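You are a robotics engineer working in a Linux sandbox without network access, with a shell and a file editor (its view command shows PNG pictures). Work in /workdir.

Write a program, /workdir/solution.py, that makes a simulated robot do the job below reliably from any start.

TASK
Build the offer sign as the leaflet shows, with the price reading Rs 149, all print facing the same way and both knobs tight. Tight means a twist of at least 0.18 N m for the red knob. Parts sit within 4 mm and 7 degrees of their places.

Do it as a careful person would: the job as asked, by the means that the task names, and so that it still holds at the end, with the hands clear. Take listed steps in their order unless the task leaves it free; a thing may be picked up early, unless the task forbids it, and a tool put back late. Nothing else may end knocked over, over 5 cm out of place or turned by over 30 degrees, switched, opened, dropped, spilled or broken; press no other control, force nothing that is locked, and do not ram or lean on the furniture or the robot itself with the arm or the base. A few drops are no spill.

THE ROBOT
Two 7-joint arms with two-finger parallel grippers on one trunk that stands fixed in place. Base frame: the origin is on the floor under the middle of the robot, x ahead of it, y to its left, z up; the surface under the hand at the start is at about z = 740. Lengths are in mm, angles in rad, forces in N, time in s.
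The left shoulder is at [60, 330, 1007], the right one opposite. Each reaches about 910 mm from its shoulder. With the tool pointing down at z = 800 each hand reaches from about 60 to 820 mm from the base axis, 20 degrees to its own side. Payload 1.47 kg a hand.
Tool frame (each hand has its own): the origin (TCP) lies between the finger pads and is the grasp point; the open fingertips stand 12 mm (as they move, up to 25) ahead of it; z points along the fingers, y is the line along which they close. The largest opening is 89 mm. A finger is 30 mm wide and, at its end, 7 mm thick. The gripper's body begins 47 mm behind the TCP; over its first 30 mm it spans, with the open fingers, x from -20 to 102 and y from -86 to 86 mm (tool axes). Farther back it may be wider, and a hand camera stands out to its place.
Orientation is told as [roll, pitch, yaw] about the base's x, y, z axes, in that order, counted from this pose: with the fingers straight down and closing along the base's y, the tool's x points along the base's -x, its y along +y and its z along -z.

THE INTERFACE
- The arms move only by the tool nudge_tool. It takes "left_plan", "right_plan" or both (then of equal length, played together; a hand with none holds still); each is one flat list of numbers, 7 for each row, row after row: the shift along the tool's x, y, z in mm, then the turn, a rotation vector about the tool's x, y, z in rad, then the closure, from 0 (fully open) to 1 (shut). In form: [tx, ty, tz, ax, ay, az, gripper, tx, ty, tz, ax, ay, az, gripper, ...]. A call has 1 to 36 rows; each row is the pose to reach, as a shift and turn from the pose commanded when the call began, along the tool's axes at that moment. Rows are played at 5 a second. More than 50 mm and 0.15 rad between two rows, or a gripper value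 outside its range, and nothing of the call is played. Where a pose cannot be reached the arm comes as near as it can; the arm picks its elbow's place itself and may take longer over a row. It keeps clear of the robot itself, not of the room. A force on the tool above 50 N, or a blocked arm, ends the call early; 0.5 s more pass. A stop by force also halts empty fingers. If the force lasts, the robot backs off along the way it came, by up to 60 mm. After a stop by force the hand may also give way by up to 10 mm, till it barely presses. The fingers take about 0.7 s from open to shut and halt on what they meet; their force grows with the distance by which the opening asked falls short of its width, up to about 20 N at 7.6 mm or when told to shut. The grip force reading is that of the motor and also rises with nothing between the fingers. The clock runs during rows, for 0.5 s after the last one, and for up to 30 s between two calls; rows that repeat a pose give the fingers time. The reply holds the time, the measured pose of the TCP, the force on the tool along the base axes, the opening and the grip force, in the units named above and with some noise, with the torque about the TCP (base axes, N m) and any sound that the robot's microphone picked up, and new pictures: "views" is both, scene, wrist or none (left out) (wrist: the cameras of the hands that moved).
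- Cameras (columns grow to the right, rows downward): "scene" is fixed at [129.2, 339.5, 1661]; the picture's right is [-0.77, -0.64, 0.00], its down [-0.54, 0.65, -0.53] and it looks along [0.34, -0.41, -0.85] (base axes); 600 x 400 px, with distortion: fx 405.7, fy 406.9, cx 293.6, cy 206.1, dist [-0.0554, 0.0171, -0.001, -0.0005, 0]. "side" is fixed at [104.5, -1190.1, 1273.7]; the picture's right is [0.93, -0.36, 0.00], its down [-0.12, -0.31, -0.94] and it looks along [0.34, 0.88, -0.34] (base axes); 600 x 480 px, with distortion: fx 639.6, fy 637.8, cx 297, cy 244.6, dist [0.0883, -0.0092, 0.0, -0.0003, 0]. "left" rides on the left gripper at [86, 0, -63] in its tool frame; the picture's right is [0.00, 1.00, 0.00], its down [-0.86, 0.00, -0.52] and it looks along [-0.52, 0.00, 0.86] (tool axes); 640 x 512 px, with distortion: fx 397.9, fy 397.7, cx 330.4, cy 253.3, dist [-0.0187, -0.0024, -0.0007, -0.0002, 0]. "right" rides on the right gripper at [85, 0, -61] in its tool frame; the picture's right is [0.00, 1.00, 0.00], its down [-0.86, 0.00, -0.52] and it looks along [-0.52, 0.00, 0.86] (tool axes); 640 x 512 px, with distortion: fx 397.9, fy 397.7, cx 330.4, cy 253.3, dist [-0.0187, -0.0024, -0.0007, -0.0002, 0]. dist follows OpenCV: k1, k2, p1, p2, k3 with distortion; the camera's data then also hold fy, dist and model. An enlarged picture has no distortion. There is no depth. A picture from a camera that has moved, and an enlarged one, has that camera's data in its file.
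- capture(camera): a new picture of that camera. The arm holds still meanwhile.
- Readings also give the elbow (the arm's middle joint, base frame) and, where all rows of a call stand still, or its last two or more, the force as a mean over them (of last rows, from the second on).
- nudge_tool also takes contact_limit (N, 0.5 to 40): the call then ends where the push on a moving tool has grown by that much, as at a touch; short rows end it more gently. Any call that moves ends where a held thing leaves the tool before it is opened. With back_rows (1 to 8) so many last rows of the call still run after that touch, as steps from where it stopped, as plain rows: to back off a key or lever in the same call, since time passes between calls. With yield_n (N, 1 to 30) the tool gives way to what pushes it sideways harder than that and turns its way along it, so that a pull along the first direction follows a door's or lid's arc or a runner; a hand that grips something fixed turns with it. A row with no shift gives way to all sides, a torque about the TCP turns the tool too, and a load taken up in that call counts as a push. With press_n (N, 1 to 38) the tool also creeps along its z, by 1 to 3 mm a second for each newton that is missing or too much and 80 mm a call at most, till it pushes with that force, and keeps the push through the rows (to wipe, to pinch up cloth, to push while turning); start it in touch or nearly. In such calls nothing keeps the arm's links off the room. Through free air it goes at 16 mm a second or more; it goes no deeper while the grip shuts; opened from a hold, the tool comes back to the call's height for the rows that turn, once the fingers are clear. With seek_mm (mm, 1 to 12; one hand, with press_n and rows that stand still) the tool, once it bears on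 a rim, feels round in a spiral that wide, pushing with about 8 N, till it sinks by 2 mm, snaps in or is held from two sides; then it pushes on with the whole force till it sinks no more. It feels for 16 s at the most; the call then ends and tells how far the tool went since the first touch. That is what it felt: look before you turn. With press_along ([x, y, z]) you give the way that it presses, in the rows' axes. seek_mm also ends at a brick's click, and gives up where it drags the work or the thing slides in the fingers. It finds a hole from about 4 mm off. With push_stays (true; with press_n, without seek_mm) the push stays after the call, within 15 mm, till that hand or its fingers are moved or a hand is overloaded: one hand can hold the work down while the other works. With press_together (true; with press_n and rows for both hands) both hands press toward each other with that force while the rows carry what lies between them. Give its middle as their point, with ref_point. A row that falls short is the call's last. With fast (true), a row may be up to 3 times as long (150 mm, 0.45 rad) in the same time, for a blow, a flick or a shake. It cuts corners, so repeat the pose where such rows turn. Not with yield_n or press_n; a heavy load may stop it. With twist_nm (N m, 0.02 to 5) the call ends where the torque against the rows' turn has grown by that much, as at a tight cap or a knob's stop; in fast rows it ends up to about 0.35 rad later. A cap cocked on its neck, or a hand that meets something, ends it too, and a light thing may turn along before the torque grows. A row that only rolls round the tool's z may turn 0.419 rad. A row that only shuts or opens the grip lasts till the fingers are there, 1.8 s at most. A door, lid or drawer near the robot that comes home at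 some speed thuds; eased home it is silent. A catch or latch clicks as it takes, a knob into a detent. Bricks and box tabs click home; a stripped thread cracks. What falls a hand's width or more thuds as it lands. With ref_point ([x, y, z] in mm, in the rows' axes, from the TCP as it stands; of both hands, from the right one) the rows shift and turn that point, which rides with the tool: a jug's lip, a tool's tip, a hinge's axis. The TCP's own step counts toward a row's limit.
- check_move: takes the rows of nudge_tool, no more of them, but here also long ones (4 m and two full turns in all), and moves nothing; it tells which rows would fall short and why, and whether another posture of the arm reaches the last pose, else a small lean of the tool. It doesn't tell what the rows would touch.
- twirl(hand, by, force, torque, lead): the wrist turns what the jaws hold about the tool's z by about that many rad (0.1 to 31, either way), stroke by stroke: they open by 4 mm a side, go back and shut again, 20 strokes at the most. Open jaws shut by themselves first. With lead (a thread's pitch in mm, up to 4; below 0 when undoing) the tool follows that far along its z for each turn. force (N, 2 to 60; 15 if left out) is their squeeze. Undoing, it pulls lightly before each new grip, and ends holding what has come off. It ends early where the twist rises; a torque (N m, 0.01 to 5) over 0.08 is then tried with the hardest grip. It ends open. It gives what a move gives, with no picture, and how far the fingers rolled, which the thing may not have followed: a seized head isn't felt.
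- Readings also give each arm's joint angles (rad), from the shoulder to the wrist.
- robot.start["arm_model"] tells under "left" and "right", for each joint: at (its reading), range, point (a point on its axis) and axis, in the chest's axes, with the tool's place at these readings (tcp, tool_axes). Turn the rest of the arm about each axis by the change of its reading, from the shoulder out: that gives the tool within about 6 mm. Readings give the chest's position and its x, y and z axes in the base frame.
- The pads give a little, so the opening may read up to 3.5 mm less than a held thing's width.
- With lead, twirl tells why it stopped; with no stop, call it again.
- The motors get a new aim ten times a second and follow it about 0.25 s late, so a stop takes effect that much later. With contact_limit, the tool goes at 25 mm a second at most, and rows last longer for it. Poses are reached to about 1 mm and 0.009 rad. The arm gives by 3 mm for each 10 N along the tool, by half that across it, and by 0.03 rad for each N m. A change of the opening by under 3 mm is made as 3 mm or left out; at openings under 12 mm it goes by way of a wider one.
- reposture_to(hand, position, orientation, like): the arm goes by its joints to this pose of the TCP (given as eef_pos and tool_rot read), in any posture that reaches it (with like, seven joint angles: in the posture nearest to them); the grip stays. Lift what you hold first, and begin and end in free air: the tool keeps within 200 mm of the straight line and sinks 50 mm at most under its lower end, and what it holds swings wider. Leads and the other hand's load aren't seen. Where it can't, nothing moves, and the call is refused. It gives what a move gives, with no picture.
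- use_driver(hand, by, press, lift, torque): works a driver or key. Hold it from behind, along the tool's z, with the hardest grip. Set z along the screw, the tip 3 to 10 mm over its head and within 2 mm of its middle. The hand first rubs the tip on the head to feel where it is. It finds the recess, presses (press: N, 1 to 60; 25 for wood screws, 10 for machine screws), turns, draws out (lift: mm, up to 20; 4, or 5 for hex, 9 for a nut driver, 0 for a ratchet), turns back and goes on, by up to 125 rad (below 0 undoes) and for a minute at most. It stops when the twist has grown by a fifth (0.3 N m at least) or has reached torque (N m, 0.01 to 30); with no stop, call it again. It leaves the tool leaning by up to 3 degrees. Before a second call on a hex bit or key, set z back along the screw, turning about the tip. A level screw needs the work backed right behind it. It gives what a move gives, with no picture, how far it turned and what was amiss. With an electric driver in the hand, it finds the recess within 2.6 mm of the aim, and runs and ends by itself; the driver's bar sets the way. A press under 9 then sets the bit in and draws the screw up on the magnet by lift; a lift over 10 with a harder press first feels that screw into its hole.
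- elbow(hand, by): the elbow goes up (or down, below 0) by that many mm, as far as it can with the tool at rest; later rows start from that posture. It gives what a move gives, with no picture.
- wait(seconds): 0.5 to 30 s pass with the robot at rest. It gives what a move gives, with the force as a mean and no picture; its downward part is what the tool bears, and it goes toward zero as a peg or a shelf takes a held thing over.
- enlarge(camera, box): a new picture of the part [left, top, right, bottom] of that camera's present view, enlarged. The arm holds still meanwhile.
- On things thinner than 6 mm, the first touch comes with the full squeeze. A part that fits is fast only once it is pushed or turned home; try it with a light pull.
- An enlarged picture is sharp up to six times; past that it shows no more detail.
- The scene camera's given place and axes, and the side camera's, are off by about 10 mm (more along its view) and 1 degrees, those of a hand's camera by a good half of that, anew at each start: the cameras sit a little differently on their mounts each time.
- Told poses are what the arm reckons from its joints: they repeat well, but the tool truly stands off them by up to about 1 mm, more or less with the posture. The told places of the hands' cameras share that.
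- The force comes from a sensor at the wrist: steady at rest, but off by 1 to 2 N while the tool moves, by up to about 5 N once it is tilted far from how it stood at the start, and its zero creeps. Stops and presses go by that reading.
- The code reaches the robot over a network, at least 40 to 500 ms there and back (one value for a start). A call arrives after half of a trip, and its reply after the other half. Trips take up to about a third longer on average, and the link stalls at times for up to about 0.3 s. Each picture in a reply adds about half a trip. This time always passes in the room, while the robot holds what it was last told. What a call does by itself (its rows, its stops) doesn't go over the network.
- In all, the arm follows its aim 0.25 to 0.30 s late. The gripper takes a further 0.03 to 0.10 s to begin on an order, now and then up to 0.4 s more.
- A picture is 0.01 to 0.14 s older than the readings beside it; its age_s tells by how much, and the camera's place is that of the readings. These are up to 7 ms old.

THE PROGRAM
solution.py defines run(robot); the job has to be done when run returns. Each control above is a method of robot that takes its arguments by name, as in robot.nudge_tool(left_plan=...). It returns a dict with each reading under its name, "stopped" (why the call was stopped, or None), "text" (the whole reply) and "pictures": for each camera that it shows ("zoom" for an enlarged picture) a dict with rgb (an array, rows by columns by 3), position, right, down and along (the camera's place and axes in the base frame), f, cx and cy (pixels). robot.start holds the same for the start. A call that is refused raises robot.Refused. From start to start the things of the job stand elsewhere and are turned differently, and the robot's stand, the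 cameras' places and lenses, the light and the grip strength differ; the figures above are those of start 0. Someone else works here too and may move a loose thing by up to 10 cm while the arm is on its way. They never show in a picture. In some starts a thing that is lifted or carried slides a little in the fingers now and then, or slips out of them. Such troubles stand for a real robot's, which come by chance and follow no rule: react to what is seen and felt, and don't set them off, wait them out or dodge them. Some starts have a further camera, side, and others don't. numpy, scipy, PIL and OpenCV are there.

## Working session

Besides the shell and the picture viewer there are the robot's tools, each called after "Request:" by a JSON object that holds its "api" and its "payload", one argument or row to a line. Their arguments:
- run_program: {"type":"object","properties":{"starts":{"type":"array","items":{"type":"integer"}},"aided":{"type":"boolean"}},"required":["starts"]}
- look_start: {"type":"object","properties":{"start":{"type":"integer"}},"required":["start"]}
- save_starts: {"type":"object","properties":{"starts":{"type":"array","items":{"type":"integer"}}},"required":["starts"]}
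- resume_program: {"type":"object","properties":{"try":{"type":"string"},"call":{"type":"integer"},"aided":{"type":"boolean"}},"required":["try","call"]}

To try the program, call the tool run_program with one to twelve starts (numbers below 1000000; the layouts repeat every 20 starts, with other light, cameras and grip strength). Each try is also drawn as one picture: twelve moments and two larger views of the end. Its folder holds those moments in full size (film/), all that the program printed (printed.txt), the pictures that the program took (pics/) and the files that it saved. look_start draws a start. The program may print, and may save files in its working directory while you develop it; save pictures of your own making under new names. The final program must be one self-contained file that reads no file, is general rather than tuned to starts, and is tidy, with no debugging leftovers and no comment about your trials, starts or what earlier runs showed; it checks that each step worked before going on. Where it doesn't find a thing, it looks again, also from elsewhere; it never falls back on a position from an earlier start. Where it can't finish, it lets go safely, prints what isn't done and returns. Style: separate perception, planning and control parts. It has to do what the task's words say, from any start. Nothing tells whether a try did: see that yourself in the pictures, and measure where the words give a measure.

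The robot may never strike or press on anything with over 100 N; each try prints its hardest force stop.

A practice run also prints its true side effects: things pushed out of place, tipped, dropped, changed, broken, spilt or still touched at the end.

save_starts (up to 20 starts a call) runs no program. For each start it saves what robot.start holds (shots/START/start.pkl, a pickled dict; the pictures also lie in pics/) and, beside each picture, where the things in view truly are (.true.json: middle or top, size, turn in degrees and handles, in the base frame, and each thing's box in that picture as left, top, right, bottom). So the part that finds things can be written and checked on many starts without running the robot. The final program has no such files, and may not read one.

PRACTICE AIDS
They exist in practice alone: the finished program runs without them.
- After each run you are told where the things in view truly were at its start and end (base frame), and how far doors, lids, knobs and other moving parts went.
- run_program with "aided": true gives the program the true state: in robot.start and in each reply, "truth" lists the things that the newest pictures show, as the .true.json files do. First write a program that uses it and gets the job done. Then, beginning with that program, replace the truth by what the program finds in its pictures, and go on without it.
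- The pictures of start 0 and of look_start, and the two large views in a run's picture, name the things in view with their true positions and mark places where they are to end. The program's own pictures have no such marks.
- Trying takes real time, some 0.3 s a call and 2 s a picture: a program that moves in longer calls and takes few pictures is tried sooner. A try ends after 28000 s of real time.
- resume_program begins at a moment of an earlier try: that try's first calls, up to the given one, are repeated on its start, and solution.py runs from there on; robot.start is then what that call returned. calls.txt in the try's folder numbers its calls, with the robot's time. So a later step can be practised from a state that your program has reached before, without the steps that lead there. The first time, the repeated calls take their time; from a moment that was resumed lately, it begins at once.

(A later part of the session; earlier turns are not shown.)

```bash
cd /workdir; cat src/e_plan.py src/f_control.py
```

```text
from d_find import *

# =============================================================================
# Planning: reach, clearance and routes
# =============================================================================

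OPEN = 88.7
ROW_SHIFT, ROW_TURN = 48, 0.145


def tool_axes(yaw, pitch=0):
    return turn(EZ, yaw) @ turn(EY, pitch) @ TOOL_DOWN


def attitude(T):
    """A tool's lean from straight down as a rotation vector, and its yaw."""
    axis = np.cross(-EZ, T[:3, 2])
    swing = unit(axis) * np.arctan2(np.linalg.norm(axis), -T[2, 2])
    return swing, heading(-Rotation.from_rotvec(-swing).apply(T[:3, 0]))


def between(start, end, shift=ROW_SHIFT, angle=ROW_TURN):
    """Rows from one pose straight to another."""
    step = difference(end, start)
    count = int(np.ceil(max(np.linalg.norm(step[:3]) / shift, np.linalg.norm(step[3:]) / angle, 1)))
    return [stepped(start, step * k / count) for k in range(1, count + 1)]


class Reach:
    """What one arm can reach, reckoned from where its wrist has to be."""

    def __init__(self, shoulder):
        self.shoulder = shoulder

    def wrist(self, T):
        return T[:3, 3] - 246.7 * T[:3, 2] - self.shoulder

    def stretch(self, T):
        wrist, along = self.wrist(T), T[:3, 2]
        return np.linalg.norm(wrist - 76 * unit(wrist - along * (wrist @ along)))

    def twist(self, T):
        """The tool's yaw against the arm, from 0 to 360 degrees; the last joint's stop lies at both ends."""
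        return (attitude(T)[1] - heading(self.wrist(T))) % 360

    def strain(self, T):
        """0 for an easy pose, 1 or more for one out of reach."""
        return max(0, (self.stretch(T) - 560) / 80, (abs(self.twist(T) - 180) - 110) / 45,
                   (240 - np.linalg.norm(self.wrist(T)[:2])) / 90)

    def drawn_in(self, T):
        inward = unit(-self.wrist(T) * (1, 1, 0))
        while self.stretch(T) > 630 and self.wrist(T) @ inward < 0:
            T = shifted(T, 5 * inward)
        return T


def clearance(T, opening, obstacles, load=None, floor=TABLE):
    """The room round a hand and its load, which is a shape and its pose in the tool frame; 40 mm at most."""
    least = 40
    for frame, boxes in [(T, hand_boxes(opening))] + ([(T @ load[1], load[0].boxes)] if load else []):
        corners = apply(frame, box_corners(boxes).reshape(-1, 3))
        near = obstacles[((obstacles > corners.min(axis=0) - 40) & (obstacles < corners.max(axis=0) + 40)).all(axis=1)]
        least = min(least, distance(apply(inverse(frame), near), boxes), corners[:, 2].min() - floor)
    return least


def route(reach, start, twist, goal, opening, obstacles, load):
    """Rows through free air to a goal, over or round what is in the way, or None."""
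    (swing, yaw), (last_swing, last_yaw) = attitude(start), attitude(goal)
    sweep = reach.twist(goal) - twist - wrap(reach.twist(start) - twist)
    sweep += wrap(last_yaw - yaw - sweep)
    angle = np.radians(abs(sweep)) + np.linalg.norm(last_swing - swing)

    def at(position, share):
        lean_now = Rotation.from_rotvec(swing + share * (last_swing - swing)).as_matrix()
        return pose(position, lean_now @ tool_axes(yaw + share * sweep))

    def rows(stops, fineness):
        for (a, done), (b, share) in zip(stops, stops[1:]):
            count = int(np.ceil(fineness * max(np.linalg.norm(b - a) / ROW_SHIFT, (share - done) * angle / ROW_TURN)))
            yield from (at(a + (b - a) * k / count, done + (share - done) * k / count) for k in range(1, count + 1))
            if count and share in (0, 1):
                yield at(b, share)

    def room(T):
        return clearance(T, opening, obstacles, load, TABLE + 35)

    ends = [(T[:3, 3], room(T)) for T in (start, goal)]

    def passable(T):
        needed = min(20, *(least - 2 + 0.15 * np.linalg.norm(T[:3, 3] - place) for place, least in ends))
        return reach.stretch(T) < 644 and room(T) > needed

    first, last = start[:3, 3], goal[:3, 3]
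    ways = [[(first, 0), (last, 1)]]
    for height in np.arange(max(first[2], last[2]), 1200, 35):
        for bend in (0, -130, 130):
            places = (first, 0), ((first + last) / 2 + bend * EX, 0.5), (last, 1)
            high = [(reach.drawn_in(at((*place[:2], height), share))[:3, 3], share) for place, share in places]
            ways.append([(first, 0), *high, (last, 1)])
    return next((list(rows(way, 1)) for way in ways if all(map(passable, rows(way, 2)))), None)


def looking_at(target, yaw, elevation, distance_to):
    """The tool pose from which a hand's camera has the target in the middle of its picture."""
    axes = tool_axes(yaw, elevation - 58.9)
    return pose(target - axes @ ((86, 0, -62) + distance_to * np.array([-0.517, 0, 0.856])), axes)


def viewpoint(reach, target, yaw, elevation, distance_to, obstacles, load=None, leeway=75):
    """A pose to look from that is as near the wish as reach and room allow, or None."""
    options = []
    for aside, tilt, further in itertools.product(range(-leeway, leeway + 1, 15), (0, -10, 10, -20), (0, 50, 110)):
        wish = looking_at(target, yaw + aside, elevation + tilt, distance_to + further)
        T = reach.drawn_in(wish)
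        off, strain = gap(T, wish)[0] / distance_to, reach.strain(T)
        if strain < 0.9 and off < 0.3 and elevation + tilt > 30:
            options.append((abs(aside) / 30 + abs(tilt) / 12 + further / 70 + 6 * off + strain ** 2, T))
    options.sort(key=lambda option: option[0])
    return next((T for _, T in options if clearance(T, OPEN, obstacles, load, TABLE + 30) > 25), None)


# =============================================================================
# Planning: grasps
# =============================================================================

STANDOFF = 55
STROKE = 36
PAD = lattice((-13.5, 0, -22.5), (13.5, 0, -1.5), 3)


@dataclass
class Handling:
    """How a kind of part is held, and how it goes in."""
    width: float        # between the fingers
    opening: float      # to come and go with
    spots: list         # where the middle of the pads may be, as (x, z)
    floor: float        # the fingers stay above this z
    pitches: tuple
    entry: float        # how far above its seat it meets its hole
    clear: float        # how far above its seat it is clear of everything
    capture: float      # how far off it still finds its hole


BLOCK = Handling(20, 44, [(0, 53)], 25, (0, 15, 30, 45), 10, 78, 1.3)
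HANDLING = {
    "post": Handling(12, 40, [(0, 112), (0, 88)], 62, (0, 20, 45), 22, 36, 2.0),
    "price rail": Handling(26, 46, [(25, 15), (-25, 15), (0, 15), (45, 15), (-45, 15)], 3, (0, 15, 30), 80.4, 114, 1.6),
    "top rail": Handling(10, 30, [(0, 24), (30, 24), (-30, 24)], 12, (0, 15, 30), 21, 34, 1.8),
    "knob": Handling(26.7, 45, [(0, 19)], 7, (0,), 4.8, 18, 1.5),
    "poster": Handling(1.2, 24, [(0, 60), (-30, 60), (30, 60)], 35, (0, 15, 30), 16, 30, 1.5),
    **dict.fromkeys(["block", *BLOCK_WIDTHS], BLOCK),
}


@dataclass(eq=False)
class Grasp:
    tool: np.ndarray    # in the part's frame
    width: float
    opening: float
    cost: float


def approach(T):
    """The most downward way in which open fingers can pass a part."""
    return unit(T[2, 1] * T[:3, 1] - EZ)


def standoff(T, by=STANDOFF):
    return shifted(T, -by * approach(T))


def grasp_at(part, spot, axes, width, opening, cost, floor=-np.inf):
    """A grasp with the pads on a spot, drawn back until the fingers clear the ground; None if too little is held."""
    tool = pose(spot + (12 - fingertip(width)) * axes[:, 2], axes)
    corners = box_corners(finger_boxes(opening)).reshape(-1, 3) + (0, 0, fingertip(width) - fingertip(opening))
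    for _ in range(30):
        if apply(tool, corners)[:, 2].min() > floor - 0.1 and apply(part.pose @ tool, corners)[:, 2].min() > part.bottom + 2.4:
            break
        tool = shifted(tool, -axes[:, 2])
    pads = apply(tool, PAD + (0, 0, fingertip(width)))[:, None]
    area = 9 * ((pads > part.shape.boxes[:, 0]) & (pads < part.shape.boxes[:, 1])).all(axis=2).any(axis=1).sum()
    return Grasp(tool, width, opening, cost + 300 / area) if area >= 60 else None


def fitting_grasps(part):
    """The grasps with which a part can be put into the sign."""
    way = HANDLING[part.kind]
    yaws = np.arange(0, 360, 360 / max(2, part.shape.symmetry))
    pitches = sorted({sign * pitch for pitch in way.pitches for sign in (1, -1)})
    for (rank, (x, z)), yaw, pitch in itertools.product(enumerate(way.spots), yaws, pitches):
        axes = tool_axes(yaw, pitch)
        if (part.pose[:3, :3] @ axes)[2, 2] < -np.cos(np.radians(53)):
            yield grasp_at(part, np.array([x, 0, z]), axes, way.width, way.opening, 0.3 * rank + abs(pitch) / 10, way.floor)


def passing_grasps(part):
    """Grasps with level fingers, by which a part can be lifted however it lies."""
    rotation = part.pose[:3, :3]
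    across = [rotation @ turn(EZ, 36 * k) @ EY for k in range(5)] if part.kind == "knob" else rotation.T
    for axis, sign, pitch, offset in itertools.product(across, (90, -90), (0, 22, -22, 45, -45), (0, 35, -35)):
        if abs(axis[2]) < 0.72 and (offset == 0 or "rail" in part.kind):
            axes = rotation.T @ tool_axes(heading(axis) + sign, pitch)
            extent = part.shape.corners @ axes[:, 1]
            width, spot = np.ptp(extent), part.shape.middle + offset * EX
            if width < 56:
                spot = spot + axes[:, 1] * ((extent.max() + extent.min()) / 2 - spot @ axes[:, 1])
                yield grasp_at(part, spot, axes, width, width + 18, abs(pitch) / 20 + abs(offset) / 30)


def pose_cost(reach, T, opening, obstacles, rise):
    """How awkward a pose and the one above it are; infinite if they can't be taken."""
    strain = max(reach.strain(T), reach.strain(standoff(T, rise)))
    room = clearance(T, opening, obstacles) if strain < 1 else 0
    if room < 1 or clearance(standoff(T, 30), opening, obstacles) < 1:
        return np.inf
    return 3 * strain ** 4 + 4 * ramp(-room, -8, -1)


def pick_options(reach, part, grasps, obstacles):
    """The grasps that a hand can take, with their costs, the best first."""
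    options = [(grasp.cost + pose_cost(reach, part.pose @ grasp.tool, grasp.opening, obstacles, STANDOFF), grasp)
               for grasp in grasps if grasp]
    return sorted((option for option in options if option[0] < np.inf), key=lambda option: option[0])


def plan_seating(reach, part, grasp, goal, obstacles):
    """The cost and the turn about the seat's axis of the best way to seat a part that is held so."""
    if grasp.tool[2, 2] > -np.cos(np.radians(53)):
        return np.inf, 0
    return min((pose_cost(reach, goal @ pose(rotation=turn(EZ, yaw)) @ grasp.tool, grasp.opening, obstacles,
                          HANDLING[part.kind].clear), yaw) for yaw in np.arange(0, 360, 360 / part.shape.symmetry))


def plan_fitting(reach, part, grasps, goal, obstacles):
    """The cost and grasp of the best way to pick a part up and seat it; infinite and None if there is none."""
    best = np.inf, None
    for cost, grasp in pick_options(reach, part, grasps, obstacles):
        if cost > best[0]:
            break
        best = min(best, (cost + plan_seating(reach, part, grasp, goal, obstacles)[0], grasp), key=lambda plan: plan[0])
    return best


def righted(rotation, tool):
    """The most upright attitude in which a hand can set down a part that it holds with these tool axes."""
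    held = rotation @ tool
    options = [Rotation.align_vectors([EZ], [rotation[:, 2]])[0].as_matrix(), np.eye(3)]
    options += [turn(held[:, 1], angle) for angle in (90, -90)]
    options += [turn(held[:, 0], angle) for angle in (45, -45)]
    options = [option @ rotation for option in options if (option @ held)[2, 2] < -np.cos(np.radians(53))]
    return max(options, key=lambda option: option[2, 2], default=rotation)


def set_down_poses(reach, part, grasp, room, obstacles):
    """Poses on the bare table at which a held part can be let go, the nearest first."""
    rotation = righted(part.pose[:3, :3], grasp.tool[:3, :3])
    places, rooms = GRID[::8, ::8].reshape(-1, 2), room[::8, ::8].ravel()
    order = np.argsort(np.linalg.norm(places - part.middle[:2], axis=1) - 3 * np.minimum(rooms, 70))
    fingers = apply(grasp.tool, box_corners(finger_boxes(grasp.opening)).reshape(-1, 3))
    for margin, limit in ((40, 1.5), (22, 2.5), (8, 6)):
        for place in places[order][rooms[order] > margin][:400]:
            for yaw in range(0, 360, 15):
                T = resting(part.shape, turn(EZ, yaw) @ rotation, place, TABLE)
                T = raised(T, max(0.5, TABLE + 2.5 - apply(T, fingers)[:, 2].min()))
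                if (map_values(room, apply(T, part.shape.core)).min() > margin
                        and pose_cost(reach, T @ grasp.tool, grasp.opening, obstacles, STANDOFF) < limit):
                    yield T


def plan_strokes(reach, knob, rail, obstacles):
    """A function that gives the tool's pose at each angle of a stroke on a knob.

    The fingers stand a little outside the knob's middle, so as to pass the ridge.
    """
    outside = 8 * np.sign((knob.middle - rail.middle) @ rail.pose[:3, 0])
    axis = pose((*knob.pose[:2, 3], TABLE + 165.5 + fingertip(27)), level(rail.pose)[:3, :3])

    def strokes(yaw):
        return lambda angle: axis @ pose(rotation=turn(EZ, angle)) @ pose((outside, 0, 0), tool_axes(yaw))

    def awkwardness(tool_at):
        tools = [tool_at(angle) for angle in (-STROKE, 0, STROKE)]
        return (sum(reach.strain(T) ** 4 - min(clearance(T, 34, obstacles), 6) for T in tools)
                + 100 * (np.ptp([reach.twist(T) for T in tools]) > 180))

    return min(map(strokes, (0, 180)), key=awkwardness)


# =============================================================================
# Planning: drawing the foot near
# =============================================================================

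AXLE = 60


def sockets(foot):
    return apply(foot, [(-SPAN, 0, 0), (SPAN, 0, 0)])


def workable(foot, reaches, clutter, limit):
    """Whether both hands reach both sockets, with room to work."""
    far = max(np.linalg.norm((place - reach.shoulder)[:2]) for place in sockets(foot) for reach in reaches)
    return far < limit and all(clearance(foot @ pose((x, 0, height), tool_axes(yaw)), 45, clutter) > 10
                               for x, height in ((-60, 140), (60, 140), (-108, 190), (108, 190)) for yaw in (0, 180))


def trailed(foot, end, first, run, second):
    """The foot's poses when it is led by one socket: it swings about a point near its other end like a trailer."""
    axle = pose((-end * AXLE, 0, 0))
    poses = [foot @ axle]
    for step in (pose(rotation=turn(EZ, first)), pose((run, 0, 0)), pose(rotation=turn(EZ, second))):
        poses += between(poses[-1], poses[-1] @ step, 10, 0.06)
    return [T @ inverse(axle) for T in poses]


def drag_options(foot, end, room, reaches):
    """Swing, run and swing that keep the foot on the bare table, with costs that favour an easy reach."""
    swings, runs = np.arange(-96, 97, 6), np.arange(-220, 221, 10)
    first, run, second = np.meshgrid(swings, runs, swings, indexing="ij")
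    way = np.exp(1j * np.radians(heading(foot[:3, 0]) + first))
    axle = complex(*apply(foot, (-end * AXLE, 0, 0))[:2]) + run * way
    way = way * np.exp(1j * np.radians(second))
    rim = lattice((-125, -50), (125, 50), 25)
    rim = rim[(np.abs(rim) == (125, 50)).any(axis=1)] @ (1, 1j) + end * AXLE
    spots = axle[..., None] + way[..., None] * rim
    margin = map_values(room, np.stack([spots.real, spots.imag], axis=-1)).min(axis=-1)
    i, j = len(swings) // 2, len(runs) // 2
    free = margin >= min(8, margin[i, j, i])

    def unbroken(passable, middle, axis):
        halves = np.split(passable, [middle], axis)
        before = np.flip(np.logical_and.accumulate(np.flip(halves[0], axis), axis), axis)
        return np.concatenate([before, np.logical_and.accumulate(halves[1], axis)], axis)

    free = unbroken(free[:, j:j + 1, i:i + 1], i, 0) & unbroken(free[:, :, i:i + 1], j, 1) & unbroken(free, i, 2)
    far = np.max([np.abs(axle + way * (end * AXLE + x) - complex(*reach.shoulder[:2]))
                  for x in (-SPAN, SPAN) for reach in reaches], axis=0)
    cost = 6 * np.maximum(far, 660) + 1.5 * (np.abs(first) + np.abs(second)) + 0.5 * np.abs(run) - 6 * np.minimum(margin, 25)
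    return [(value, end, *moves) for value, *moves in zip(cost[free], first[free], run[free], second[free])]


def plan_drag(foot, reaches, room, obstacles, clutter):
    """The hand, its grasp on a socket and the foot's poses that bring the foot within easy reach, or None."""
    options = sorted(option for end in (1, -1) for option in drag_options(foot, end, room, reaches.values()))
    for _, end, *moves in options[:3000]:
        poses = trailed(foot, end, *moves)
        if not workable(poses[-1], reaches.values(), clutter, np.inf):
            continue
        for yaw, (hand, reach) in itertools.product((0, 180, 90, 270), reaches.items()):
            grasp = Grasp(pose((end * SPAN, 0, PLATE_TOP + 4 + fingertip(22.8)), tool_axes(yaw)), 22.8, 45, 0)
            tools = [T @ grasp.tool for T in [*poses[::3], poses[-1]]]
            if (np.ptp([reach.twist(T) for T in tools]) < 200
                    and all(pose_cost(reach, T, grasp.opening, obstacles, STANDOFF) < 2.5 for T in tools)):
                return hand, grasp, poses
    return None
from e_plan import *

# =============================================================================
# Control: one arm
# =============================================================================


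class Setback(Exception):
    """A step didn't go as planned."""


class Arm:
    """One arm with its gripper and camera, and the part that it holds."""

    def __init__(self, robot, hand, readings):
        self.robot, self.hand, self.readings = robot, hand, readings
        self.side = 1 if hand == "left" else -1
        shoulder = np.array(readings["arm_model"][hand]["point"][0]) @ np.array(readings["chest axes"])
        self.reach = Reach(readings["chest position"] + shoulder)
        self.camera = Camera(readings["pictures"][hand], self.tool)
        self.aim, self.closure = self.tool, 0.0
        self.load = self.grip = self.release = None

    def reading(self, name):
        return np.array(self.readings[f"{self.hand}_{name}"])

    @property
    def tool(self):
        return pose(self.reading("eef_pos"), Rotation.from_euler("xyz", self.reading("tool_rot")).as_matrix() @ TOOL_DOWN)

    @property
    def opening(self):
        return float(np.clip(self.reading("gripper_width"), 0, OPEN))

    @property
    def twist(self):
        return 180 + self.side * np.degrees(self.reading("joint angles")[6])

    @property
    def cargo(self):
        return self.load and (self.load.shape, self.grip)

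    @property
    def grasp(self):
        return Grasp(inverse(self.grip), self.opening, self.release, 0)

    def call(self, control, **arguments):
        try:
            reply = getattr(self.robot, control)(**arguments)
        except self.robot.Refused as refusal:
            raise Setback(f"{control} was refused: {refusal}") from refusal
        self.readings.update(reply)
        return reply

    def play(self, poses, closures=None, **options):
        """Plays poses as rows, and returns why the arm stopped early, or None."""
        closures = closures or [self.closure] * len(poses)
        for first in range(0, len(poses), 18):
            batch = list(zip(poses, closures))[first:first + 18]
            rows = [np.r_[difference(inverse(self.aim) @ T, np.eye(4)), closure] for T, closure in batch]
            reply = self.call("nudge_tool", **{f"{self.hand}_plan": np.ravel(rows).tolist()}, **options)
            self.aim, self.closure = batch[-1]
            stopped = reply["stopped"] or ("out of reach" if "out of reach" in reply["text"] else None)
            if stopped:
                self.aim = self.tool
            if self.load:
                self.load.pose = self.tool @ self.grip
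            if stopped:
                return stopped
        return None

    def line(self, goal, step=ROW_SHIFT, **options):
        return self.play([*between(self.aim, goal, step), goal], **options)

    def glide(self, poses):
        """Plays poses through free air, and learns how the arm comes to rest off its aim."""
        stopped = self.play(poses)
        if stopped:
            raise Setback(f"the {self.hand} arm stopped: {stopped}")
        self.aim = stepped(self.aim, 0.4 * difference(self.tool, self.aim))

    def shift_to(self, goal, step=ROW_SHIFT):
        self.glide([*between(self.aim, goal, step), goal])

    def travel(self, goal, obstacles, opening=None):
        """Goes to a pose by a clear route; empty fingers take the opening on the way."""
        if self.load or opening is None:
            opening = self.opening
        poses = route(self.reach, self.aim, self.twist, goal, max(opening, self.opening), obstacles, self.cargo)
        if poses is None:
            raise Setback(f"there is no clear way for the {self.hand} hand")
        if not self.load:
            self.closure = 1 - opening / OPEN
        self.glide(poses or [goal])

    def set_fingers(self, opening):
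        self.play([self.aim], [1 - opening / OPEN])

    def hold(self, part, grip, release):
        self.load, self.grip, self.release = part, grip, release

    def let_go(self):
        self.load = None
        self.set_fingers(self.release)

    def wrench(self):
        """The mean force and torque on the resting tool."""
        self.call("wait", seconds=0.5)
        return np.r_[self.reading("wrist_force"), self.reading("wrist_torque")]

    def look(self):
        self.call("wait", seconds=0.5)
        picture = self.call("capture", camera=self.hand)["pictures"][self.hand]
        return View(picture, self.camera, self.tool, self.opening, self.load)

    def raise_elbow(self):
        self.call("elbow", hand=self.hand, by=150)
        self.aim = self.tool

    @property
    def contorted(self):
        return np.abs(self.reading("joint angles")[[2, 4]]).max() > 1.3

    def unwind(self):
        """Takes the plain elbow-up posture at the present pose."""
        joints = self.reading("joint angles")
        like = [-np.radians(heading(self.reach.wrist(self.tool))), 0, 0, joints[3], 0, 1.4, joints[6]]
        try:
            self.call("reposture_to", hand=self.hand, position=self.reading("eef_pos").tolist(),
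                      orientation=self.reading("tool_rot").tolist(), like=[float(angle) for angle in like])
        except Setback:
            self.raise_elbow()
        self.aim = self.tool
```

```bash
cd /workdir; cat src/g_job.py
```

```text
from f_control import *

# =============================================================================
# Control: the job
# =============================================================================

# The leaflet's steps: the part, what it is fitted to, and where.
STEPS = [
    *(("post", "foot", (x, 0, PLATE_TOP)) for x in (-SPAN, SPAN)),
    ("price rail", "foot", (0, 0, COLLAR_TOP)),
    *((text, "price rail", (x, 0, 6)) for text, x in POCKETS.items()),
    ("top rail", "foot", (0, 0, SHOULDER)),
    *(("knob", "top rail", (x, 0, STUD_TOP - SHOULDER - 4.8)) for x in (-SPAN, SPAN)),
    ("poster", "top rail", (0, 0, RAIL_TOP - SHOULDER)),
]
# Where to try a part on its hole, in units of the hole's capture.
PECKS = [np.zeros(3)] + [radius * turn(EZ, angle) @ EY for radius, angles in (
    (1, (0, 180, 60, 240, 120, 300)), (1.9, (90, 270, 30, 210, 150, 330, 0, 180))) for angle in angles]


class Unfinished(Exception):
    """The job can't go on."""


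class Job:
    """Builds the sign, with one arm at work and the other out of the way."""

    def __init__(self, robot):
        readings = dict(robot.start)
        self.arms = {hand: Arm(robot, hand, readings) for hand in ("left", "right")}
        self.arm = self.arms["left"]
        self.scene = Scene()
        self.spurned = []

    # ----- arms

    def park(self, arm):
        arm.travel(pose((330, 480 * arm.side, 1080), tool_axes(90 * arm.side)), self.scene.obstacles())
        if arm.contorted:
            arm.unwind()

    def use(self, arm):
        if arm is not self.arm or arm.contorted:
            self.park(self.arm)
        self.arm = arm

    def nearer_arm(self, place):
        return self.arms["left" if place[1] > 0 else "right"]

    def back_off(self, by=STANDOFF):
        self.arm.shift_to(self.arm.reach.drawn_in(standoff(self.arm.aim, by)), 25)

    # ----- looking

    def look_at(self, target, yaw, elevation, distance_to, leeway=75):
        """A list of the one view that comes nearest to the wish; empty if there is no place to look from."""
        arm, obstacles = self.arm, self.scene.obstacles()
        T = viewpoint(arm.reach, np.array(target, float), yaw, elevation, distance_to, obstacles, arm.cargo, leeway)
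        if T is None:
            return []
        arm.travel(T, obstacles, OPEN)
        return [arm.look()]

    def look_round(self, target, distance_to):
        """Views of a place from both sides."""
        bearing = heading(target - self.arm.reach.shoulder)
        twists = (60, 300) if self.arm.twist < 180 else (300, 60)
        return [view for twist in twists for view in self.look_at(target, bearing + twist, 62, distance_to, 30)]

    def sweep(self, ahead):
        """Views of the whole table from both hands."""
        views = []
        for arm in sorted(self.arms.values(), key=lambda arm: arm is not self.arm):
            self.use(arm)
            own = []
            for aside, yaw, distance_to in ((140, 15, 500), (320, 50, 440), (300, 305, 440)):
                own += self.look_at((ahead, aside * arm.side, TABLE), yaw * arm.side, 62, distance_to)
            if arm.camera.table_colour is None:
                arm.camera.table_colour = table_colour(own)
            views += own
        return views

    def survey(self):
        """Finds the foot, calibrates both cameras on it, and finds the parts."""
        scene, views = self.scene, []
        for arm in self.arms.values():
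            arm.raise_elbow()
        self.park(self.arms["right"])
        for ahead in (590, 470, 700, 590):
            views = views[-12:] + self.sweep(ahead)
            sightings = agreeing([sighting for view in views[-6:] for sighting in foot_sightings(view)])
            if not sightings:
                continue
            scene.foot = Body("foot", level(max(sightings, key=lambda sighting: sighting[1].support)[1].pose))
            scene.table = Table(views, scene.foot)
            for arm in sorted(self.arms.values(), key=lambda arm: arm is not self.arm):
                self.use(arm)
                close = [view for yaw, elevation in ((275, 70), (20, 55), (75, 75))
                         for view in self.look_at(scene.foot.middle, yaw * arm.side, elevation, 320)]
                own = [sighting for sighting in sightings if sighting[0].camera is arm.camera]
                own += [found for view in close for found in foot_sightings(view)]
                foot = calibrate(arm.camera, agreeing(own), [view for view in views + close if view.camera is arm.camera])
                if foot is None:
                    break
                scene.foot.pose, views = foot, views + close
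            else:
                scene.table = Table(views, scene.foot)
                scene.take_stock(views)
                return
        raise Unfinished("the foot isn't to be found")

    def find_sign(self):
        """Measures the foot anew, wherever it has got to."""
        scene = self.scene
        for distance_to in (330, 440, 520):
            views = self.look_round(scene.foot.middle, distance_to)
            if views and scene.follow_sign(views, 6):
                return
            sightings = agreeing([sighting for view in views for sighting in foot_sightings(view)])
            if sightings:
                scene.move_sign(level(sightings[-1][1].pose))
        raise Unfinished("the foot isn't to be found")

    def search(self, place):
        self.use(self.nearer_arm(place))
        views = self.look_round(np.array([*place[:2], TABLE + 20]), 400)
        if len(views) > 1:
            self.scene.take_stock(views)

    def read(self, part):
        """Looks at a block or the price rail until its front is known."""
        scene, views = self.scene, list(part.views)
        self.use(self.nearer_arm(part.middle))
        bearing = heading(part.middle - self.arm.reach.shoulder)
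        if part.pose[:3, 1] @ (turn(EZ, bearing) @ EX - 2 * EZ) < 0:
            part.pose = part.pose @ HALF_TURN
        prints = scene.study(part, views)
        for aside in (0, 20, -20):
            inward = part.pose[:3, 1]
            if part.read or inward[2] > 0.6:
                break
            yaw = heading(inward) + aside if inward[2] > -0.6 else bearing + 60 * self.arm.side + 3 * aside
            fresh = self.look_at(part.middle, yaw, 45 if inward[2] > -0.6 else 65, 280, 45)
            views += fresh
            prints = scene.study(part, views)
            if prints == [None, None] and not part.read:
                part.pose = part.pose @ HALF_TURN
            for other in scene.loose:
                if fresh and other.kind == "block" and not other.read and other is not part:
                    scene.study(other, other.views + fresh)
        if not part.read and prints != [None, ""] and part.pose[2, 2] > -0.5:
            scene.loose.remove(part)
        part.read = True

    def find(self, kind):
        """Loose parts of a kind, or else blocks that may be it; looks further afield until there is one."""
        scene = self.scene
        places = [scene.foot.middle + (0, aside, 0) for aside in (-280, 280, 0)]
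        places += [(x, y) for x in (450, 700) for y in (-130, -400, 130, 400)]
        for place in [None, *places]:
            if place is not None:
                self.search(place)
            for part in sorted(scene.loose, key=lambda part: part.middle[0]):
                if family(part.kind) == family(kind) and not part.read and all(
                        other.kind != kind or not other.read for other in scene.loose):
                    self.read(part)
            for wanted in (kind, family(kind)):
                parts = [part for part in scene.loose if part.kind == wanted and part.read]
                if parts:
                    return parts
        raise Unfinished(f"the {kind} isn't to be found")

    def lose(self, part):
        """Looks for a part that isn't where it was thought to be."""
        if part in self.scene.loose:
            self.scene.loose.remove(part)
        self.search(part.middle)

    # ----- the foot

    def draw_foot_near(self):
        """Slides the foot over the table until both hands reach both of its sockets."""
        scene, reaches = self.scene, {hand: arm.reach for hand, arm in self.arms.items()}
        for _ in range(4):
            if workable(scene.foot.pose, reaches.values(), scene.table.clutter, 682):
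                return
            plan = plan_drag(scene.foot.pose, reaches, scene.room(scene.foot), scene.obstacles(scene.foot),
                             scene.table.clutter)
            if plan is None:
                return
            hand, grasp, poses = plan
            self.use(self.arms[hand])
            arm = self.arm
            arm.travel(standoff(poses[0] @ grasp.tool), scene.obstacles(), grasp.opening)
            if scene.follow_sign([arm.look()]) and gap(scene.foot.pose, poses[0])[0] < 8:
                tools = [scene.foot.pose @ inverse(poses[0]) @ T @ grasp.tool for T in poses]
                arm.shift_to(standoff(tools[0]))
                if not arm.line(tools[0], contact_limit=6):
                    arm.set_fingers(0)
                    if abs(arm.opening - grasp.width) < 4:
                        arm.play(tools[1:], contact_limit=22)
                        scene.move_sign(level(arm.tool @ inverse(grasp.tool)))
                    arm.set_fingers(grasp.opening)
                self.back_off()
            self.find_sign()

    # ----- picking and setting down

    def pick(self, part, grasp):
        arm, scene = self.arm, self.scene
        views = [view for view in part.views if view.camera is arm.camera][-3:]
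        if len(views) < 2:
            views += self.look_at(part.middle, attitude(part.pose @ grasp.tool)[1] + 70, 55, 260, 135)
        for _ in range(3):
            expected = part.pose @ grasp.tool
            arm.travel(standoff(expected), scene.obstacles(), grasp.opening)
            if not scene.follow_part(part, views + [arm.look()]):
                self.lose(part)
                raise Setback(f"the {part.kind} has moved")
            tool = part.pose @ grasp.tool
            if np.all(np.less(gap(tool, expected), (5, 5))):
                break
        arm.play([standoff(tool)] * 2 if gap(arm.aim, standoff(tool))[1] < 8 else between(arm.aim, standoff(tool)))
        if arm.line(tool, contact_limit=6) and gap(arm.tool, tool)[0] > 4:
            self.spurned.append(tool)
            raise Setback(f"the fingers met something at the {part.kind}")
        arm.set_fingers(0)
        if not max(0.6 * grasp.width - 3, 0.4) < arm.opening < grasp.width + 3:
            arm.set_fingers(grasp.opening)
            self.back_off()
            self.spurned.append(tool)
            self.lose(part)
            raise Setback(f"the fingers didn't close on the {part.kind}")
        scene.loose.remove(part)
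        grip = inverse(arm.tool) @ part.pose
        arm.hold(part, shifted(grip, (inverse(grasp.tool)[1, 3] - grip[1, 3]) * EY), grasp.opening)
        obstacles = scene.obstacles()
        lifts = [height for height in range(34, 140, 15)
                 if clearance(raised(arm.aim, height), arm.opening, obstacles, arm.cargo) > 6]
        arm.shift_to(raised(arm.aim, min(lifts, default=34)), 15)
        self.check_grip(arm.look())

    def check_grip(self, view):
        """Updates how the held part sits in the fingers."""
        arm = self.arm
        pads = arm.tool @ pose((0, 0, fingertip(arm.opening) - 12))
        if arm.opening < 0.4:
            raise Setback(f"the {arm.load.kind} has slipped out")
        if arm.load.kind != "poster":
            result = follow(arm.load, [view], self.scene.bodies(), pads, (1.2, 0.4, 1.2), (0.6, 2, 0.6), 5)
            if result.support > 0.35:
                arm.load.pose, arm.grip = result.pose, inverse(arm.tool) @ result.pose

    def set_down(self, host=None, seat=None):
        """Stands the held part on the bare table, as upright as it can, and if possible ready to be fitted."""
        arm, scene, part = self.arm, self.scene, self.arm.load
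        grasp, obstacles = arm.grasp, scene.obstacles()
        poses = list(itertools.islice(set_down_poses(arm.reach, part, grasp, scene.room(), obstacles), 30))
        if not poses:
            raise Unfinished(f"there is no room for the {part.kind}")
        stands = (Body(part.kind, T, part.shape) for T in poses)
        T = next((rest.pose for rest in stands if host and plan_fitting(
            arm.reach, rest, fitting_grasps(rest), host.pose @ seat, obstacles)[0] < 5), poses[0])
        arm.travel(raised(T, 45) @ grasp.tool, obstacles)
        self.check_grip(arm.look())
        arm.shift_to(raised(T, 12) @ inverse(arm.grip))
        arm.line(T @ inverse(arm.grip), 4, contact_limit=4)
        arm.let_go()
        self.back_off()
        scene.loose.append(part)
        views = self.look_round(part.middle, 280)
        if not (views and scene.follow_part(part, views) and rests(part, scene.bodies(part), scene.table)):
            self.lose(part)

    def take_anyhow(self, part):
        """Picks up a part that can't be fitted from where it lies."""
        obstacles, options = self.scene.obstacles(part), []
        for arm in self.arms.values():
            for cost, grasp in pick_options(arm.reach, part, self.untried(part, passing_grasps(part)), obstacles):
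                options.append((cost - 12 * righted(part.pose[:3, :3], grasp.tool[:3, :3])[2, 2], arm, grasp))
        if not options:
            raise Unfinished(f"the {part.kind} can't be grasped")
        _, arm, grasp = min(options, key=lambda option: option[0])
        self.use(arm)
        self.pick(part, grasp)

    def untried(self, part, grasps):
        return [grasp for grasp in grasps if grasp and not any(
            np.all(np.less(gap(part.pose @ grasp.tool, T), (8, 10))) for T in self.spurned)]

    # ----- fitting

    def sight(self, host):
        """Measures the sign and the held part from where the hand is, and tells whether the sign shows."""
        view, scene = self.arm.look(), self.scene
        self.check_grip(view)
        if not scene.follow_sign([view]):
            return False
        if host is not scene.foot:
            result = follow(host, [view], scene.bodies(), host.centred, (1.0, 1.0, 0.2), (0.2, 0.1, 0.5), 2.5)
            if result.support > 0.45:
                host.pose = result.pose
        return True

    def insert(self, host, seat):
        """Tries the held part on its hole until it goes in, seats it and lets go."""
        arm, way = self.arm, HANDLING[self.arm.load.kind]
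        tries = [0, 0]

        def tool_at(height):
            first, second = (way.capture * PECKS[count] for count in tries)
            nudge = pose((first + second) / 2, turn(EZ, np.degrees((second[1] - first[1]) / (2 * SPAN))))
            return raised(host.pose @ nudge @ seat, height) @ inverse(arm.grip)

        arm.travel(tool_at(way.clear), self.scene.obstacles())
        if not self.sight(host):
            self.find_sign()
            arm.travel(tool_at(way.clear), self.scene.obstacles())
            self.sight(host)
        if way.clear > way.entry + 20:
            arm.shift_to(tool_at(way.clear))
            if arm.line(tool_at(way.entry + 10), contact_limit=5):
                raise Setback(f"the {arm.load.kind} met something on its way down")
            self.sight(host)
        while True:
            arm.shift_to(tool_at(way.entry + 6))
            rest = arm.wrench()
            arm.line(tool_at(way.entry - 4.2), 4)
            push = arm.wrench() - rest
            if push[2] < 1.8:
                break
            along = (arm.tool[:3, 3] + np.cross(EZ, push[3:]) / push[2] * 1000 - arm.load.middle) @ host.pose[:3, 0]
            ends = [along < 45, along > -45] if "rail" in arm.load.kind else [True, True]
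            arm.line(raised(arm.aim, 14))
            tries = [count + missed for count, missed in zip(tries, ends)]
            if max(tries) >= len(PECKS):
                raise Setback(f"the {arm.load.kind} doesn't go in")
            self.sight(host)
        if way.entry > 5:
            arm.line(tool_at(0.3), 10, contact_limit=8)
        part = arm.load
        arm.let_go()
        part.pose = host.pose @ seat
        return part

    def confirm(self, part):
        """Checks from two sides that a part sits where it should, and counts it to the sign if so."""
        arm, scene, way = self.arm, self.scene, HANDLING[part.kind]
        scene.fitted.append(part)
        self.back_off(max(STANDOFF, way.clear if part.kind == "price rail" else 0))
        views = [arm.look()]
        views += self.look_at(part.middle, attitude(arm.aim)[1] + (70 if arm.twist < 180 else -70), 52, 260, 135)
        scene.follow_sign(views)
        result = follow(part, views, scene.bodies(), part.centred, 1.5, (1.5, 1, 1) if "rail" in part.kind else 2)
        seen = Body(part.kind, result.pose, part.shape)
        if result.support > 0.4 and np.linalg.norm(seen.middle - part.middle) < 4 and lean(seen.pose) < 5:
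            if "rail" in part.kind:
                part.pose = level(seen.pose, part.pose[2, 3])
            return
        scene.fitted.remove(part)
        if result.support > 0.55:
            part.pose, part.views = result.pose, views
            scene.loose.append(part)
        else:
            self.lose(part)
        raise Setback(f"the {part.kind} isn't seated")

    def tighten(self, knob, rail):
        """Runs a knob down in quick strokes, and draws it tight in small steps."""
        arm = self.arm
        tool_at = plan_strokes(arm.reach, knob, rail, self.scene.obstacles(knob, rail))

        def arc(end):
            start = wrap(heading(arm.aim[:3, 0]) - heading(tool_at(0)[:3, 0]))
            return [tool_at(angle) for angle in np.linspace(start, end, int(abs(end - start) / 8.2) + 2)[1:]]

        def torque():
            push = arm.wrench() - rest
            return push[5] + np.cross(arm.tool[:3, 3] - knob.middle, push[:3])[2] / 1000

        def take_hold():
            rows = [arm.aim, *arc(STROKE), tool_at(STROKE), tool_at(STROKE)]
            arm.play(rows, [1 - 34 / OPEN] * (len(rows) - 1) + [1.0])
            if not 22 < arm.opening < 31:
                raise Setback("the knob isn't between the fingers")

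        def draw_tight():
            peak = 0
            for angle in np.arange(STROKE - 3, -STROKE - 1, -3):
                arm.play([tool_at(angle)])
                now = torque()
                peak = max(peak, now)
                if now > 0.26 or peak > 0.2 and now < peak - 0.03:
                    break
            return peak

        arm.travel(raised(tool_at(0), 35), self.scene.obstacles(), 38)
        if arm.line(tool_at(0), contact_limit=6):
            raise Setback("the fingers met something at the knob")
        rest, snug, peaks = arm.wrench(), False, [0]
        for _ in range(45):
            take_hold()
            if snug:
                peaks.append(draw_tight())
                snug = peaks[-1] > 0.09
            else:
                snug = arm.play(arc(-STROKE), twist_nm=0.12) or torque() > 0.09
            if peaks[-1] > 0.22 or sum(peak > 0.15 for peak in peaks) > 2:
                break
        arm.set_fingers(36)
        self.back_off()
        if peaks[-1] < 0.19:
            raise Setback("the knob doesn't tighten")
        knob.pose = pose((*knob.pose[:2, 3], TABLE + RAIL_TOP), knob.pose[:3, :3])

    def recover(self):
        """Gets the working hand clear after a setback."""
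        arm, part = self.arm, self.arm.load
        if part and arm.opening < 0.4:
            arm.let_go()
            self.lose(part)
        elif part:
            self.back_off(30)
        else:
            arm.set_fingers(max(arm.opening, min(arm.opening + 12, 50)))
            self.back_off(40)

    def fetch(self, kind, goal):
        """Picks up a part of a kind, if possible so that it can be seated at the goal."""
        parts, plans = self.find(kind), []
        for part, arm in itertools.product(parts, self.arms.values()):
            if part.kind == kind:
                cost, grasp = plan_fitting(arm.reach, part, self.untried(part, fitting_grasps(part)), goal,
                                           self.scene.obstacles(part))
                plans.append((cost + 0.5 * (arm is not self.nearer_arm(part.middle)), arm, part, grasp))
        _, arm, part, grasp = min(plans, key=lambda plan: plan[0], default=[None] * 4)
        if grasp:
            self.use(arm)
            self.pick(part, grasp)
        else:
            self.take_anyhow(parts[0])

    def install(self, kind, host_kind, place):
        scene, seat = self.scene, pose(place)
        host = next(body for body in [scene.foot, *scene.fitted] if body.kind == host_kind)
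        if not self.arm.load:
            self.fetch(kind, host.pose @ seat)
        part = self.arm.load
        cost, yaw = plan_seating(self.arm.reach, part, self.arm.grasp, host.pose @ seat, scene.obstacles())
        if part.kind != kind or cost == np.inf:
            self.set_down(host, seat)
            return False
        self.insert(host, seat @ pose(rotation=turn(EZ, yaw)))
        self.confirm(part)
        return True

    def tighten_last(self):
        self.tighten(self.scene.fitted[-1], next(body for body in self.scene.fitted if body.kind == "top rail"))

    def persist(self, action, *arguments):
        """Repeats an action until it says that it is done."""
        reason, setback = "nothing came of it", False
        for _ in range(10):
            try:
                if setback:
                    self.recover()
                setback = False
                if action(*arguments) is not False:
                    return
            except Setback as trouble:
                reason, setback = str(trouble), True
        raise Unfinished(reason)

    def build(self):
        self.persist(self.survey)
        self.persist(self.draw_foot_near)
        for step in STEPS:
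            self.persist(self.install, *step)
            if step[0] == "knob":
                self.persist(self.tighten_last)
        self.persist(self.park, self.arm)


def run(robot):
    job = Job(robot)
    try:
        job.build()
        print("The sign is built.")
    except Unfinished as reason:
        print(f"Not done: {reason}.")
```

```bash
cd /workdir; cat build.py dev/trace.py dev/replay.py dev/showfit.py dev/ed.py /tmp/t6.py; ls dev
```

```text
"""python build.py [dev]: joins src/*.py into solution.py (dev: with the tracing footer)."""
import sys,glob,re
parts=[re.sub(r'^from [a-z]_\w+ import \*\n+','',open(f).read()) for f in sorted(glob.glob('/workdir/src/[a-z]_*.py'))]
text='\n\n'.join(parts)
if 'dev' in sys.argv: text+='\n\nexec(open("/workdir/dev/trace.py").read())\n'
open('/workdir/solution.py','w').write(text)
print(len(text.split('\n')),'lines')
import pickle as _pk, time as _tm, traceback as _tb, os as _os
np.set_printoptions(suppress=True,linewidth=200)
_LOG=[]; _TR=[]; _ST={'clock':0,'pics':0,'depth':0}
def _t(*a):
    _TR.append('%5.0f #%d p%d '%(_ST['clock'],len(_LOG),_ST['pics'])+' '*_ST['depth']+' '.join(str(x) for x in a))
def _f(x):
    if isinstance(x,Body): return '%s@%s y%d l%d'%(x.kind,np.round(x.middle,1).tolist(),heading(x.pose[:3,0]),lean(x.pose))
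    if isinstance(x,Grasp): return 'G(%s a%s w%.0f)'%(np.round(x.tool[:3,3]).astype(int).tolist(),np.round(x.tool[:3,2],1).tolist(),x.width)
    if isinstance(x,Arm): return x.hand
    if isinstance(x,View): return 'view'
    if isinstance(x,np.ndarray): return str(np.round(x[:3,3] if x.shape==(4,4) else x,2).tolist())
    if isinstance(x,(list,tuple)): return '['+','.join(_f(y) for y in x[:12])+']'
    if isinstance(x,float): return '%.1f'%x
    return str(x)
def _wrap(cls,name,after=None,before=True):
    fn=getattr(cls,name)
    def w(self,*a,**k):
        if before: _t(name,*map(_f,a))
        _ST['depth']+=1
        try: r=fn(self,*a,**k)
        except (Setback,Unfinished) as e:
            if not getattr(e,'told',0): _t('!!',type(e).__name__,e); e.told=1; print('%.0fs'%_ST['clock'],name,'!!',e)
            raise
        finally: _ST['depth']-=1
        if after: _t('=',name,after(self,r,*a))
        return r
    setattr(cls,name,w)
for _n in ('survey','draw_foot_near','find_sign','search','read','lose','pick','set_down','take_anyhow','insert','confirm','tighten','recover','install','park'):
    if hasattr(Job,_n): _wrap(Job,_n)
_wrap(Scene,'take_stock',lambda s,r,*a:' | '.join(_f(b)+' s%.2f'%b.support for b in s.loose),False)
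_wrap(Scene,'study',lambda s,r,*a:_f(a[0])+' '+str(r),False)
_wrap(Arm,'wrench',lambda s,r:_f(r)+' at '+_f(s.tool)+' w%.1f'%s.opening,False)
_wrap(Arm,'set_fingers',lambda s,r,o:'%.0f -> %.1f %sN'%(o,s.reading('gripper_width'),s.reading('gripper_force')),False)
_wrap(Arm,'unwind')
_follow=follow; _FITS=[]
def follow(body,views,others,frame,*a,**k):
    r=_follow(body,views,others,frame,*a,**k); d=difference(inverse(frame)@r.pose@inverse(body.pose)@frame,np.eye(4))
    _t('follow',body.kind,'s%.2f c%.2f'%(r.support,r.colour),np.round(r.shares,2),np.round(r.counts).astype(int),'d',np.round(d[:3],1),np.round(np.degrees(d[3:]),1))
    if _os.environ.get('REPLAY'): _FITS.append((len(_LOG),Body(body.kind,body.pose,body.shape),r,views,body,[Body(o.kind,o.pose,o.shape) for o in others if o is not body]))
    return r
_calibrate=calibrate
def calibrate(camera,sightings,views):
    r=_calibrate(camera,sightings,views); j=jaw_sighting(views); _t('calibrate',len(sightings),_f(r),'jaws %.2f'%j[1].shares[0],np.round(difference(inverse(j[0].tool)@j[1].pose,np.eye(4))[:3],1),np.round(difference(camera.error,np.eye(4))*[1,1,1,1e3,1e3,1e3],1)); return r
_plan_drag=plan_drag
def plan_drag(*a):
    r=_plan_drag(*a); _t('plan_drag',r and (r[0],_f(r[1]),_f(r[2][0]),round(heading(r[2][0][:3,0])),_f(r[2][-1]),round(heading(r[2][-1][:3,0])),len(r[2]))); return r
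class _Rec:
    def __init__(s,r): s._r=r; s.start=r.start; s.Refused=r.Refused
    def __getattr__(s,n):
        def c(**k):
            r=getattr(s._r,n)(**k); q={a:b for a,b in r.items() if a!='pictures'}
            q['pictures']={a:{**p,'rgb':cv2.imencode('.png',p['rgb'],[16,1])[1] if not _os.environ.get('REPLAY') else None} for a,p in (r.get('pictures') or {}).items()}
            _ST['pics']+=len(q['pictures']); _LOG.append((n,k,q)); _ST['clock']=r.get('clock',_ST['clock'])
            std=('clock','left_','right_','chest','text','pictures','truth','left joints','right joints')
            ex=[l for l in r['text'].split('\n') if l.strip() and not l.startswith(std)]
            if n!='capture' and (ex or r.get('stopped')): _t('>>',n,{a:b for a,b in k.items() if 'plan' not in a},' / '.join(ex)[:260])
            return r
        return c
_run=run
def run(robot):
    t0=_tm.process_time()
    try: _run(_Rec(robot))
    except Exception:
        _t(_tb.format_exc()); print(_tb.format_exc()[-700:])
    finally:
        print('sim %.0fs cpu %.0fs calls %d'%(_ST['clock'],_tm.process_time()-t0,len(_LOG)))
        if not _os.environ.get('REPLAY'):
            _pk.dump((dict(robot.start),_LOG),open('rec.pkl','wb')); open('trace.txt','w').write('\n'.join(_TR)+'\n')
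"""replay(run_dir, upto): runs the current src against recorded replies; returns the namespace."""
import os,sys,pickle,glob,re,cv2,numpy as np
os.environ['REPLAY']='1'
class End(BaseException): pass
def load_ns():
    text='\n\n'.join(re.sub(r'^from [a-z]_\w+ import \*\n+','',open(f).read()) for f in sorted(glob.glob('/workdir/src/[a-z]_*.py')))
    open('/tmp/sol_replay.py','w').write(text+'\n\nexec(open("/workdir/dev/trace.py").read())\n')
    sys.path.insert(0,'/tmp'); sys.modules.pop('sol_replay',None); import sol_replay; return sol_replay
def replay(d,upto=10**9,S=None):
    if not os.path.isdir(d): d=sorted(glob.glob('/workdir/runs/*'+d))[-1]
    start,log=pickle.load(open(d+'/rec.pkl','rb')); S=S or load_ns()
    class R:
        class Refused(Exception): pass
        i=0
        def __getattr__(s,n):
            def c(**k):
                if s.i>=min(upto,len(log)): raise End
                m,_,q=log[s.i]; s.i+=1
                if m!=n: print('diverged at',s.i,m,n); raise End
                return {**q,'pictures':{a:{**p,'rgb':cv2.imdecode(p['rgb'],1)} for a,p in q['pictures'].items()}}
            return c
    r=R(); r.start=start; S.job=S.Job(S._Rec(r))
    try: S.job.build()
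    except End: pass
    except S.Unfinished as e: print('unfinished',e)
    return S
"""showfit.py run upto idx...: overlays of follow() fits from a replay; idx are call numbers (kind filter optional)"""
import sys; sys.path.insert(0,'/workdir/dev')
from replay import *
from mont import mont
def draw(S,view,bodies,others=(),gamma=0.8):
    im=(255*(view.image/255.)**gamma).astype(np.uint8)
    for b in bodies:
        e=S.Edges(view,b,b.pose,others,2)
        for p,r in zip(e.pixels,e.rim): im[int(round(p[1])),int(round(p[0]))]=(0,255,255) if r else (255,0,255)
    return im
def show(S,calls,out='/tmp/m.png',cols=2,kind=None,allviews=False):
    ims=[];lab=[]
    for c,prior,r,views,body,others in S._FITS:
        if c in calls and (kind is None or prior.kind==kind):
            for v in (views if allviews else views[-1:]):
                keep=body.pose; body.pose=r.pose
                ims.append(draw(S,v,[body],others)); body.pose=keep; lab.append('%d %s s%.2f c%.2f'%(c,prior.kind,r.support,r.colour))
    mont(ims,out,cols,labels=lab)
if __name__=='__main__':
    calls=[int(a) for a in sys.argv[2].split(',')]
    S=replay(sys.argv[1],max(calls)); show(S,calls,kind=sys.argv[3] if len(sys.argv)>3 else None,allviews=len(sys.argv)>4)
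def sub(f,a,b,n=1):
    f='/workdir/src/'+f if '/' not in f else f
    s=open(f).read(); assert s.count(a)>=1,(f,a); open(f,'w').write(s.replace(a,b,n))
def between(f,a,b,new):
    f='/workdir/src/'+f if '/' not in f else f
    s=open(f).read(); i=s.index(a); j=s.index(b,i+1) if b else len(s); open(f,'w').write(s[:i]+new+s[j:])
import sys; sys.path.insert(0,'/workdir/dev')
from replay import *
S=replay(sys.argv[1],int(sys.argv[2])); print('\n'.join(l[:170] for l in S._TR if any(k in l for k in sys.argv[3].split(','))))
__pycache__
cal.pkl
cal_truthinit.pkl
data.py
ed.py
fit0.py
lib0.py
lib1.py
m2.py
m3.py
m4.py
m5.py
m6.py
meas1.py
meas2.py
meas3.py
meas4.py
meas5.py
mont.py
plot.py
replay.py
showfit.py
survey.py
t_all.py
t_cal.py
t_col.py
t_col2.py
t_det.py
t_face.py
t_jaw.py
t_map.py
tab.py
trace.py
```

```bash
cd /workdir; export OMP_NUM_THREADS=1; sed -n 1,400p runs/022_start10/trace.txt | cut -c1-190 | grep -v wrench | tail -45
```

```text
  427 #237 p53 install 4 price rail [19.4,0,6]
  427 #237 p53  take_anyhow 4@[550.2, -474.0, 751.3] y-163 l89
  427 #237 p53   park right
  431 #238 p53    unwind
  435 #239 p53   pick 4@[550.2, -474.0, 751.3] y-163 l89 G([-1, -20, 53] a[0.0, 0.7, -0.7] w39)
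  439 #242 p54    follow 4 s0.58 c1.00 [0.74 0.83 0.3  0.43] [89 66 60 56] d [0. 0. 0.] [ 0.1 -0.1 -0.9]
  439 #242 p54    lose 4@[550.2, -474.0, 751.3] y-163 l89
  439 #242 p54     search [550.22, -474.03, 751.29]
  452 #249 p56      = take_stock top rail@[426.7, 258.7, 767.5] y-1 l0 s0.76 | poster@[589.7, -312.5, 774.0] y-92 l1 s0.74 | 7@[440.8, -382.6, 782.1] y-91 l0 s0.65 | 5@[518.4, -310.6, 782.5]
  452 #249 p56    !! Setback the 4 has moved
  452 #249 p56 recover
  456 #250 p56  = set_fingers 89 -> 88.8 0.0N
  457 #251 p56 install 4 price rail [19.4,0,6]
  457 #251 p56  read block@[552.0, -473.8, 752.4] y16 l93
  457 #251 p56   = study 4@[552.0, -473.8, 751.7] y-163 l91 ['4', None]
  457 #251 p56  take_anyhow 4@[552.0, -473.8, 751.7] y-163 l91
  457 #251 p56   pick 4@[552.0, -473.8, 751.7] y-163 l91 G([-1, -21, 52] a[0.0, 0.7, -0.7] w39)
  467 #255 p57    follow 4 s0.78 c1.00 [0.74 0.77 0.99] [88 72 56] d [-0.6  0.8  0.2] [ 0.7  0.1 -0.4]
  473 #258 p57    = set_fingers 0 -> 38.1 27.6N
  476 #261 p58    follow 4 s0.37 c1.00 [0.47] [39] d [ 0.2 -0.   0. ] [-0.1  0.7  0.2]
  476 #261 p58  set_down price rail@[509.8, -54.5, 815.0] y32 l0 [19.4, 0.0, 6.0]
  490 #266 p59   follow 4 s0.62 c1.00 [0.73] [52] d [0.3 0.6 0.1] [-0.4 -1.1  0.3]
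  494 #269 p59   = set_fingers 57 -> 56.7 0.2N
  509 #277 p61   follow 4 s0.74 c0.91 [0.79 0.95] [47 64] d [0.4 0.5 0.1] [-0.   0.1 -1.5]
  509 #277 p61 Traceback (most recent call last):
  File "<string>", line 62, in run
  File "solution.py", line 2043, in run
    job.build()
    ~~~~~~~~~^^
  File "solution.py", line 2034, in build
    self.persist(self.install, *step)
    ~~~~~~~~~~~~^^^^^^^^^^^^^^^^^^^^^
  File "solution.py", line 2024, in persist
    if action(*arguments) is not False:
       ~~~~~~^^^^^^^^^^^^
  File "<string>", line 20, in w
  File "solution.py", line 2007, in install
    self.set_down(host, seat)
    ~~~~~~~~~~~~~^^^^^^^^^^^^
  File "<string>", line 20, in w
  File "solution.py", line 1828, in set_down
    if not (views and scene.follow_part(part, views) and rests(part, scene.bodies(part), scene.table)):
                                                         ~~~~~^^^^^^^^^^^^^^^^^^^^^^^^^^^^^^^^^^^^^^^
TypeError: 'generator' object is not callable
```

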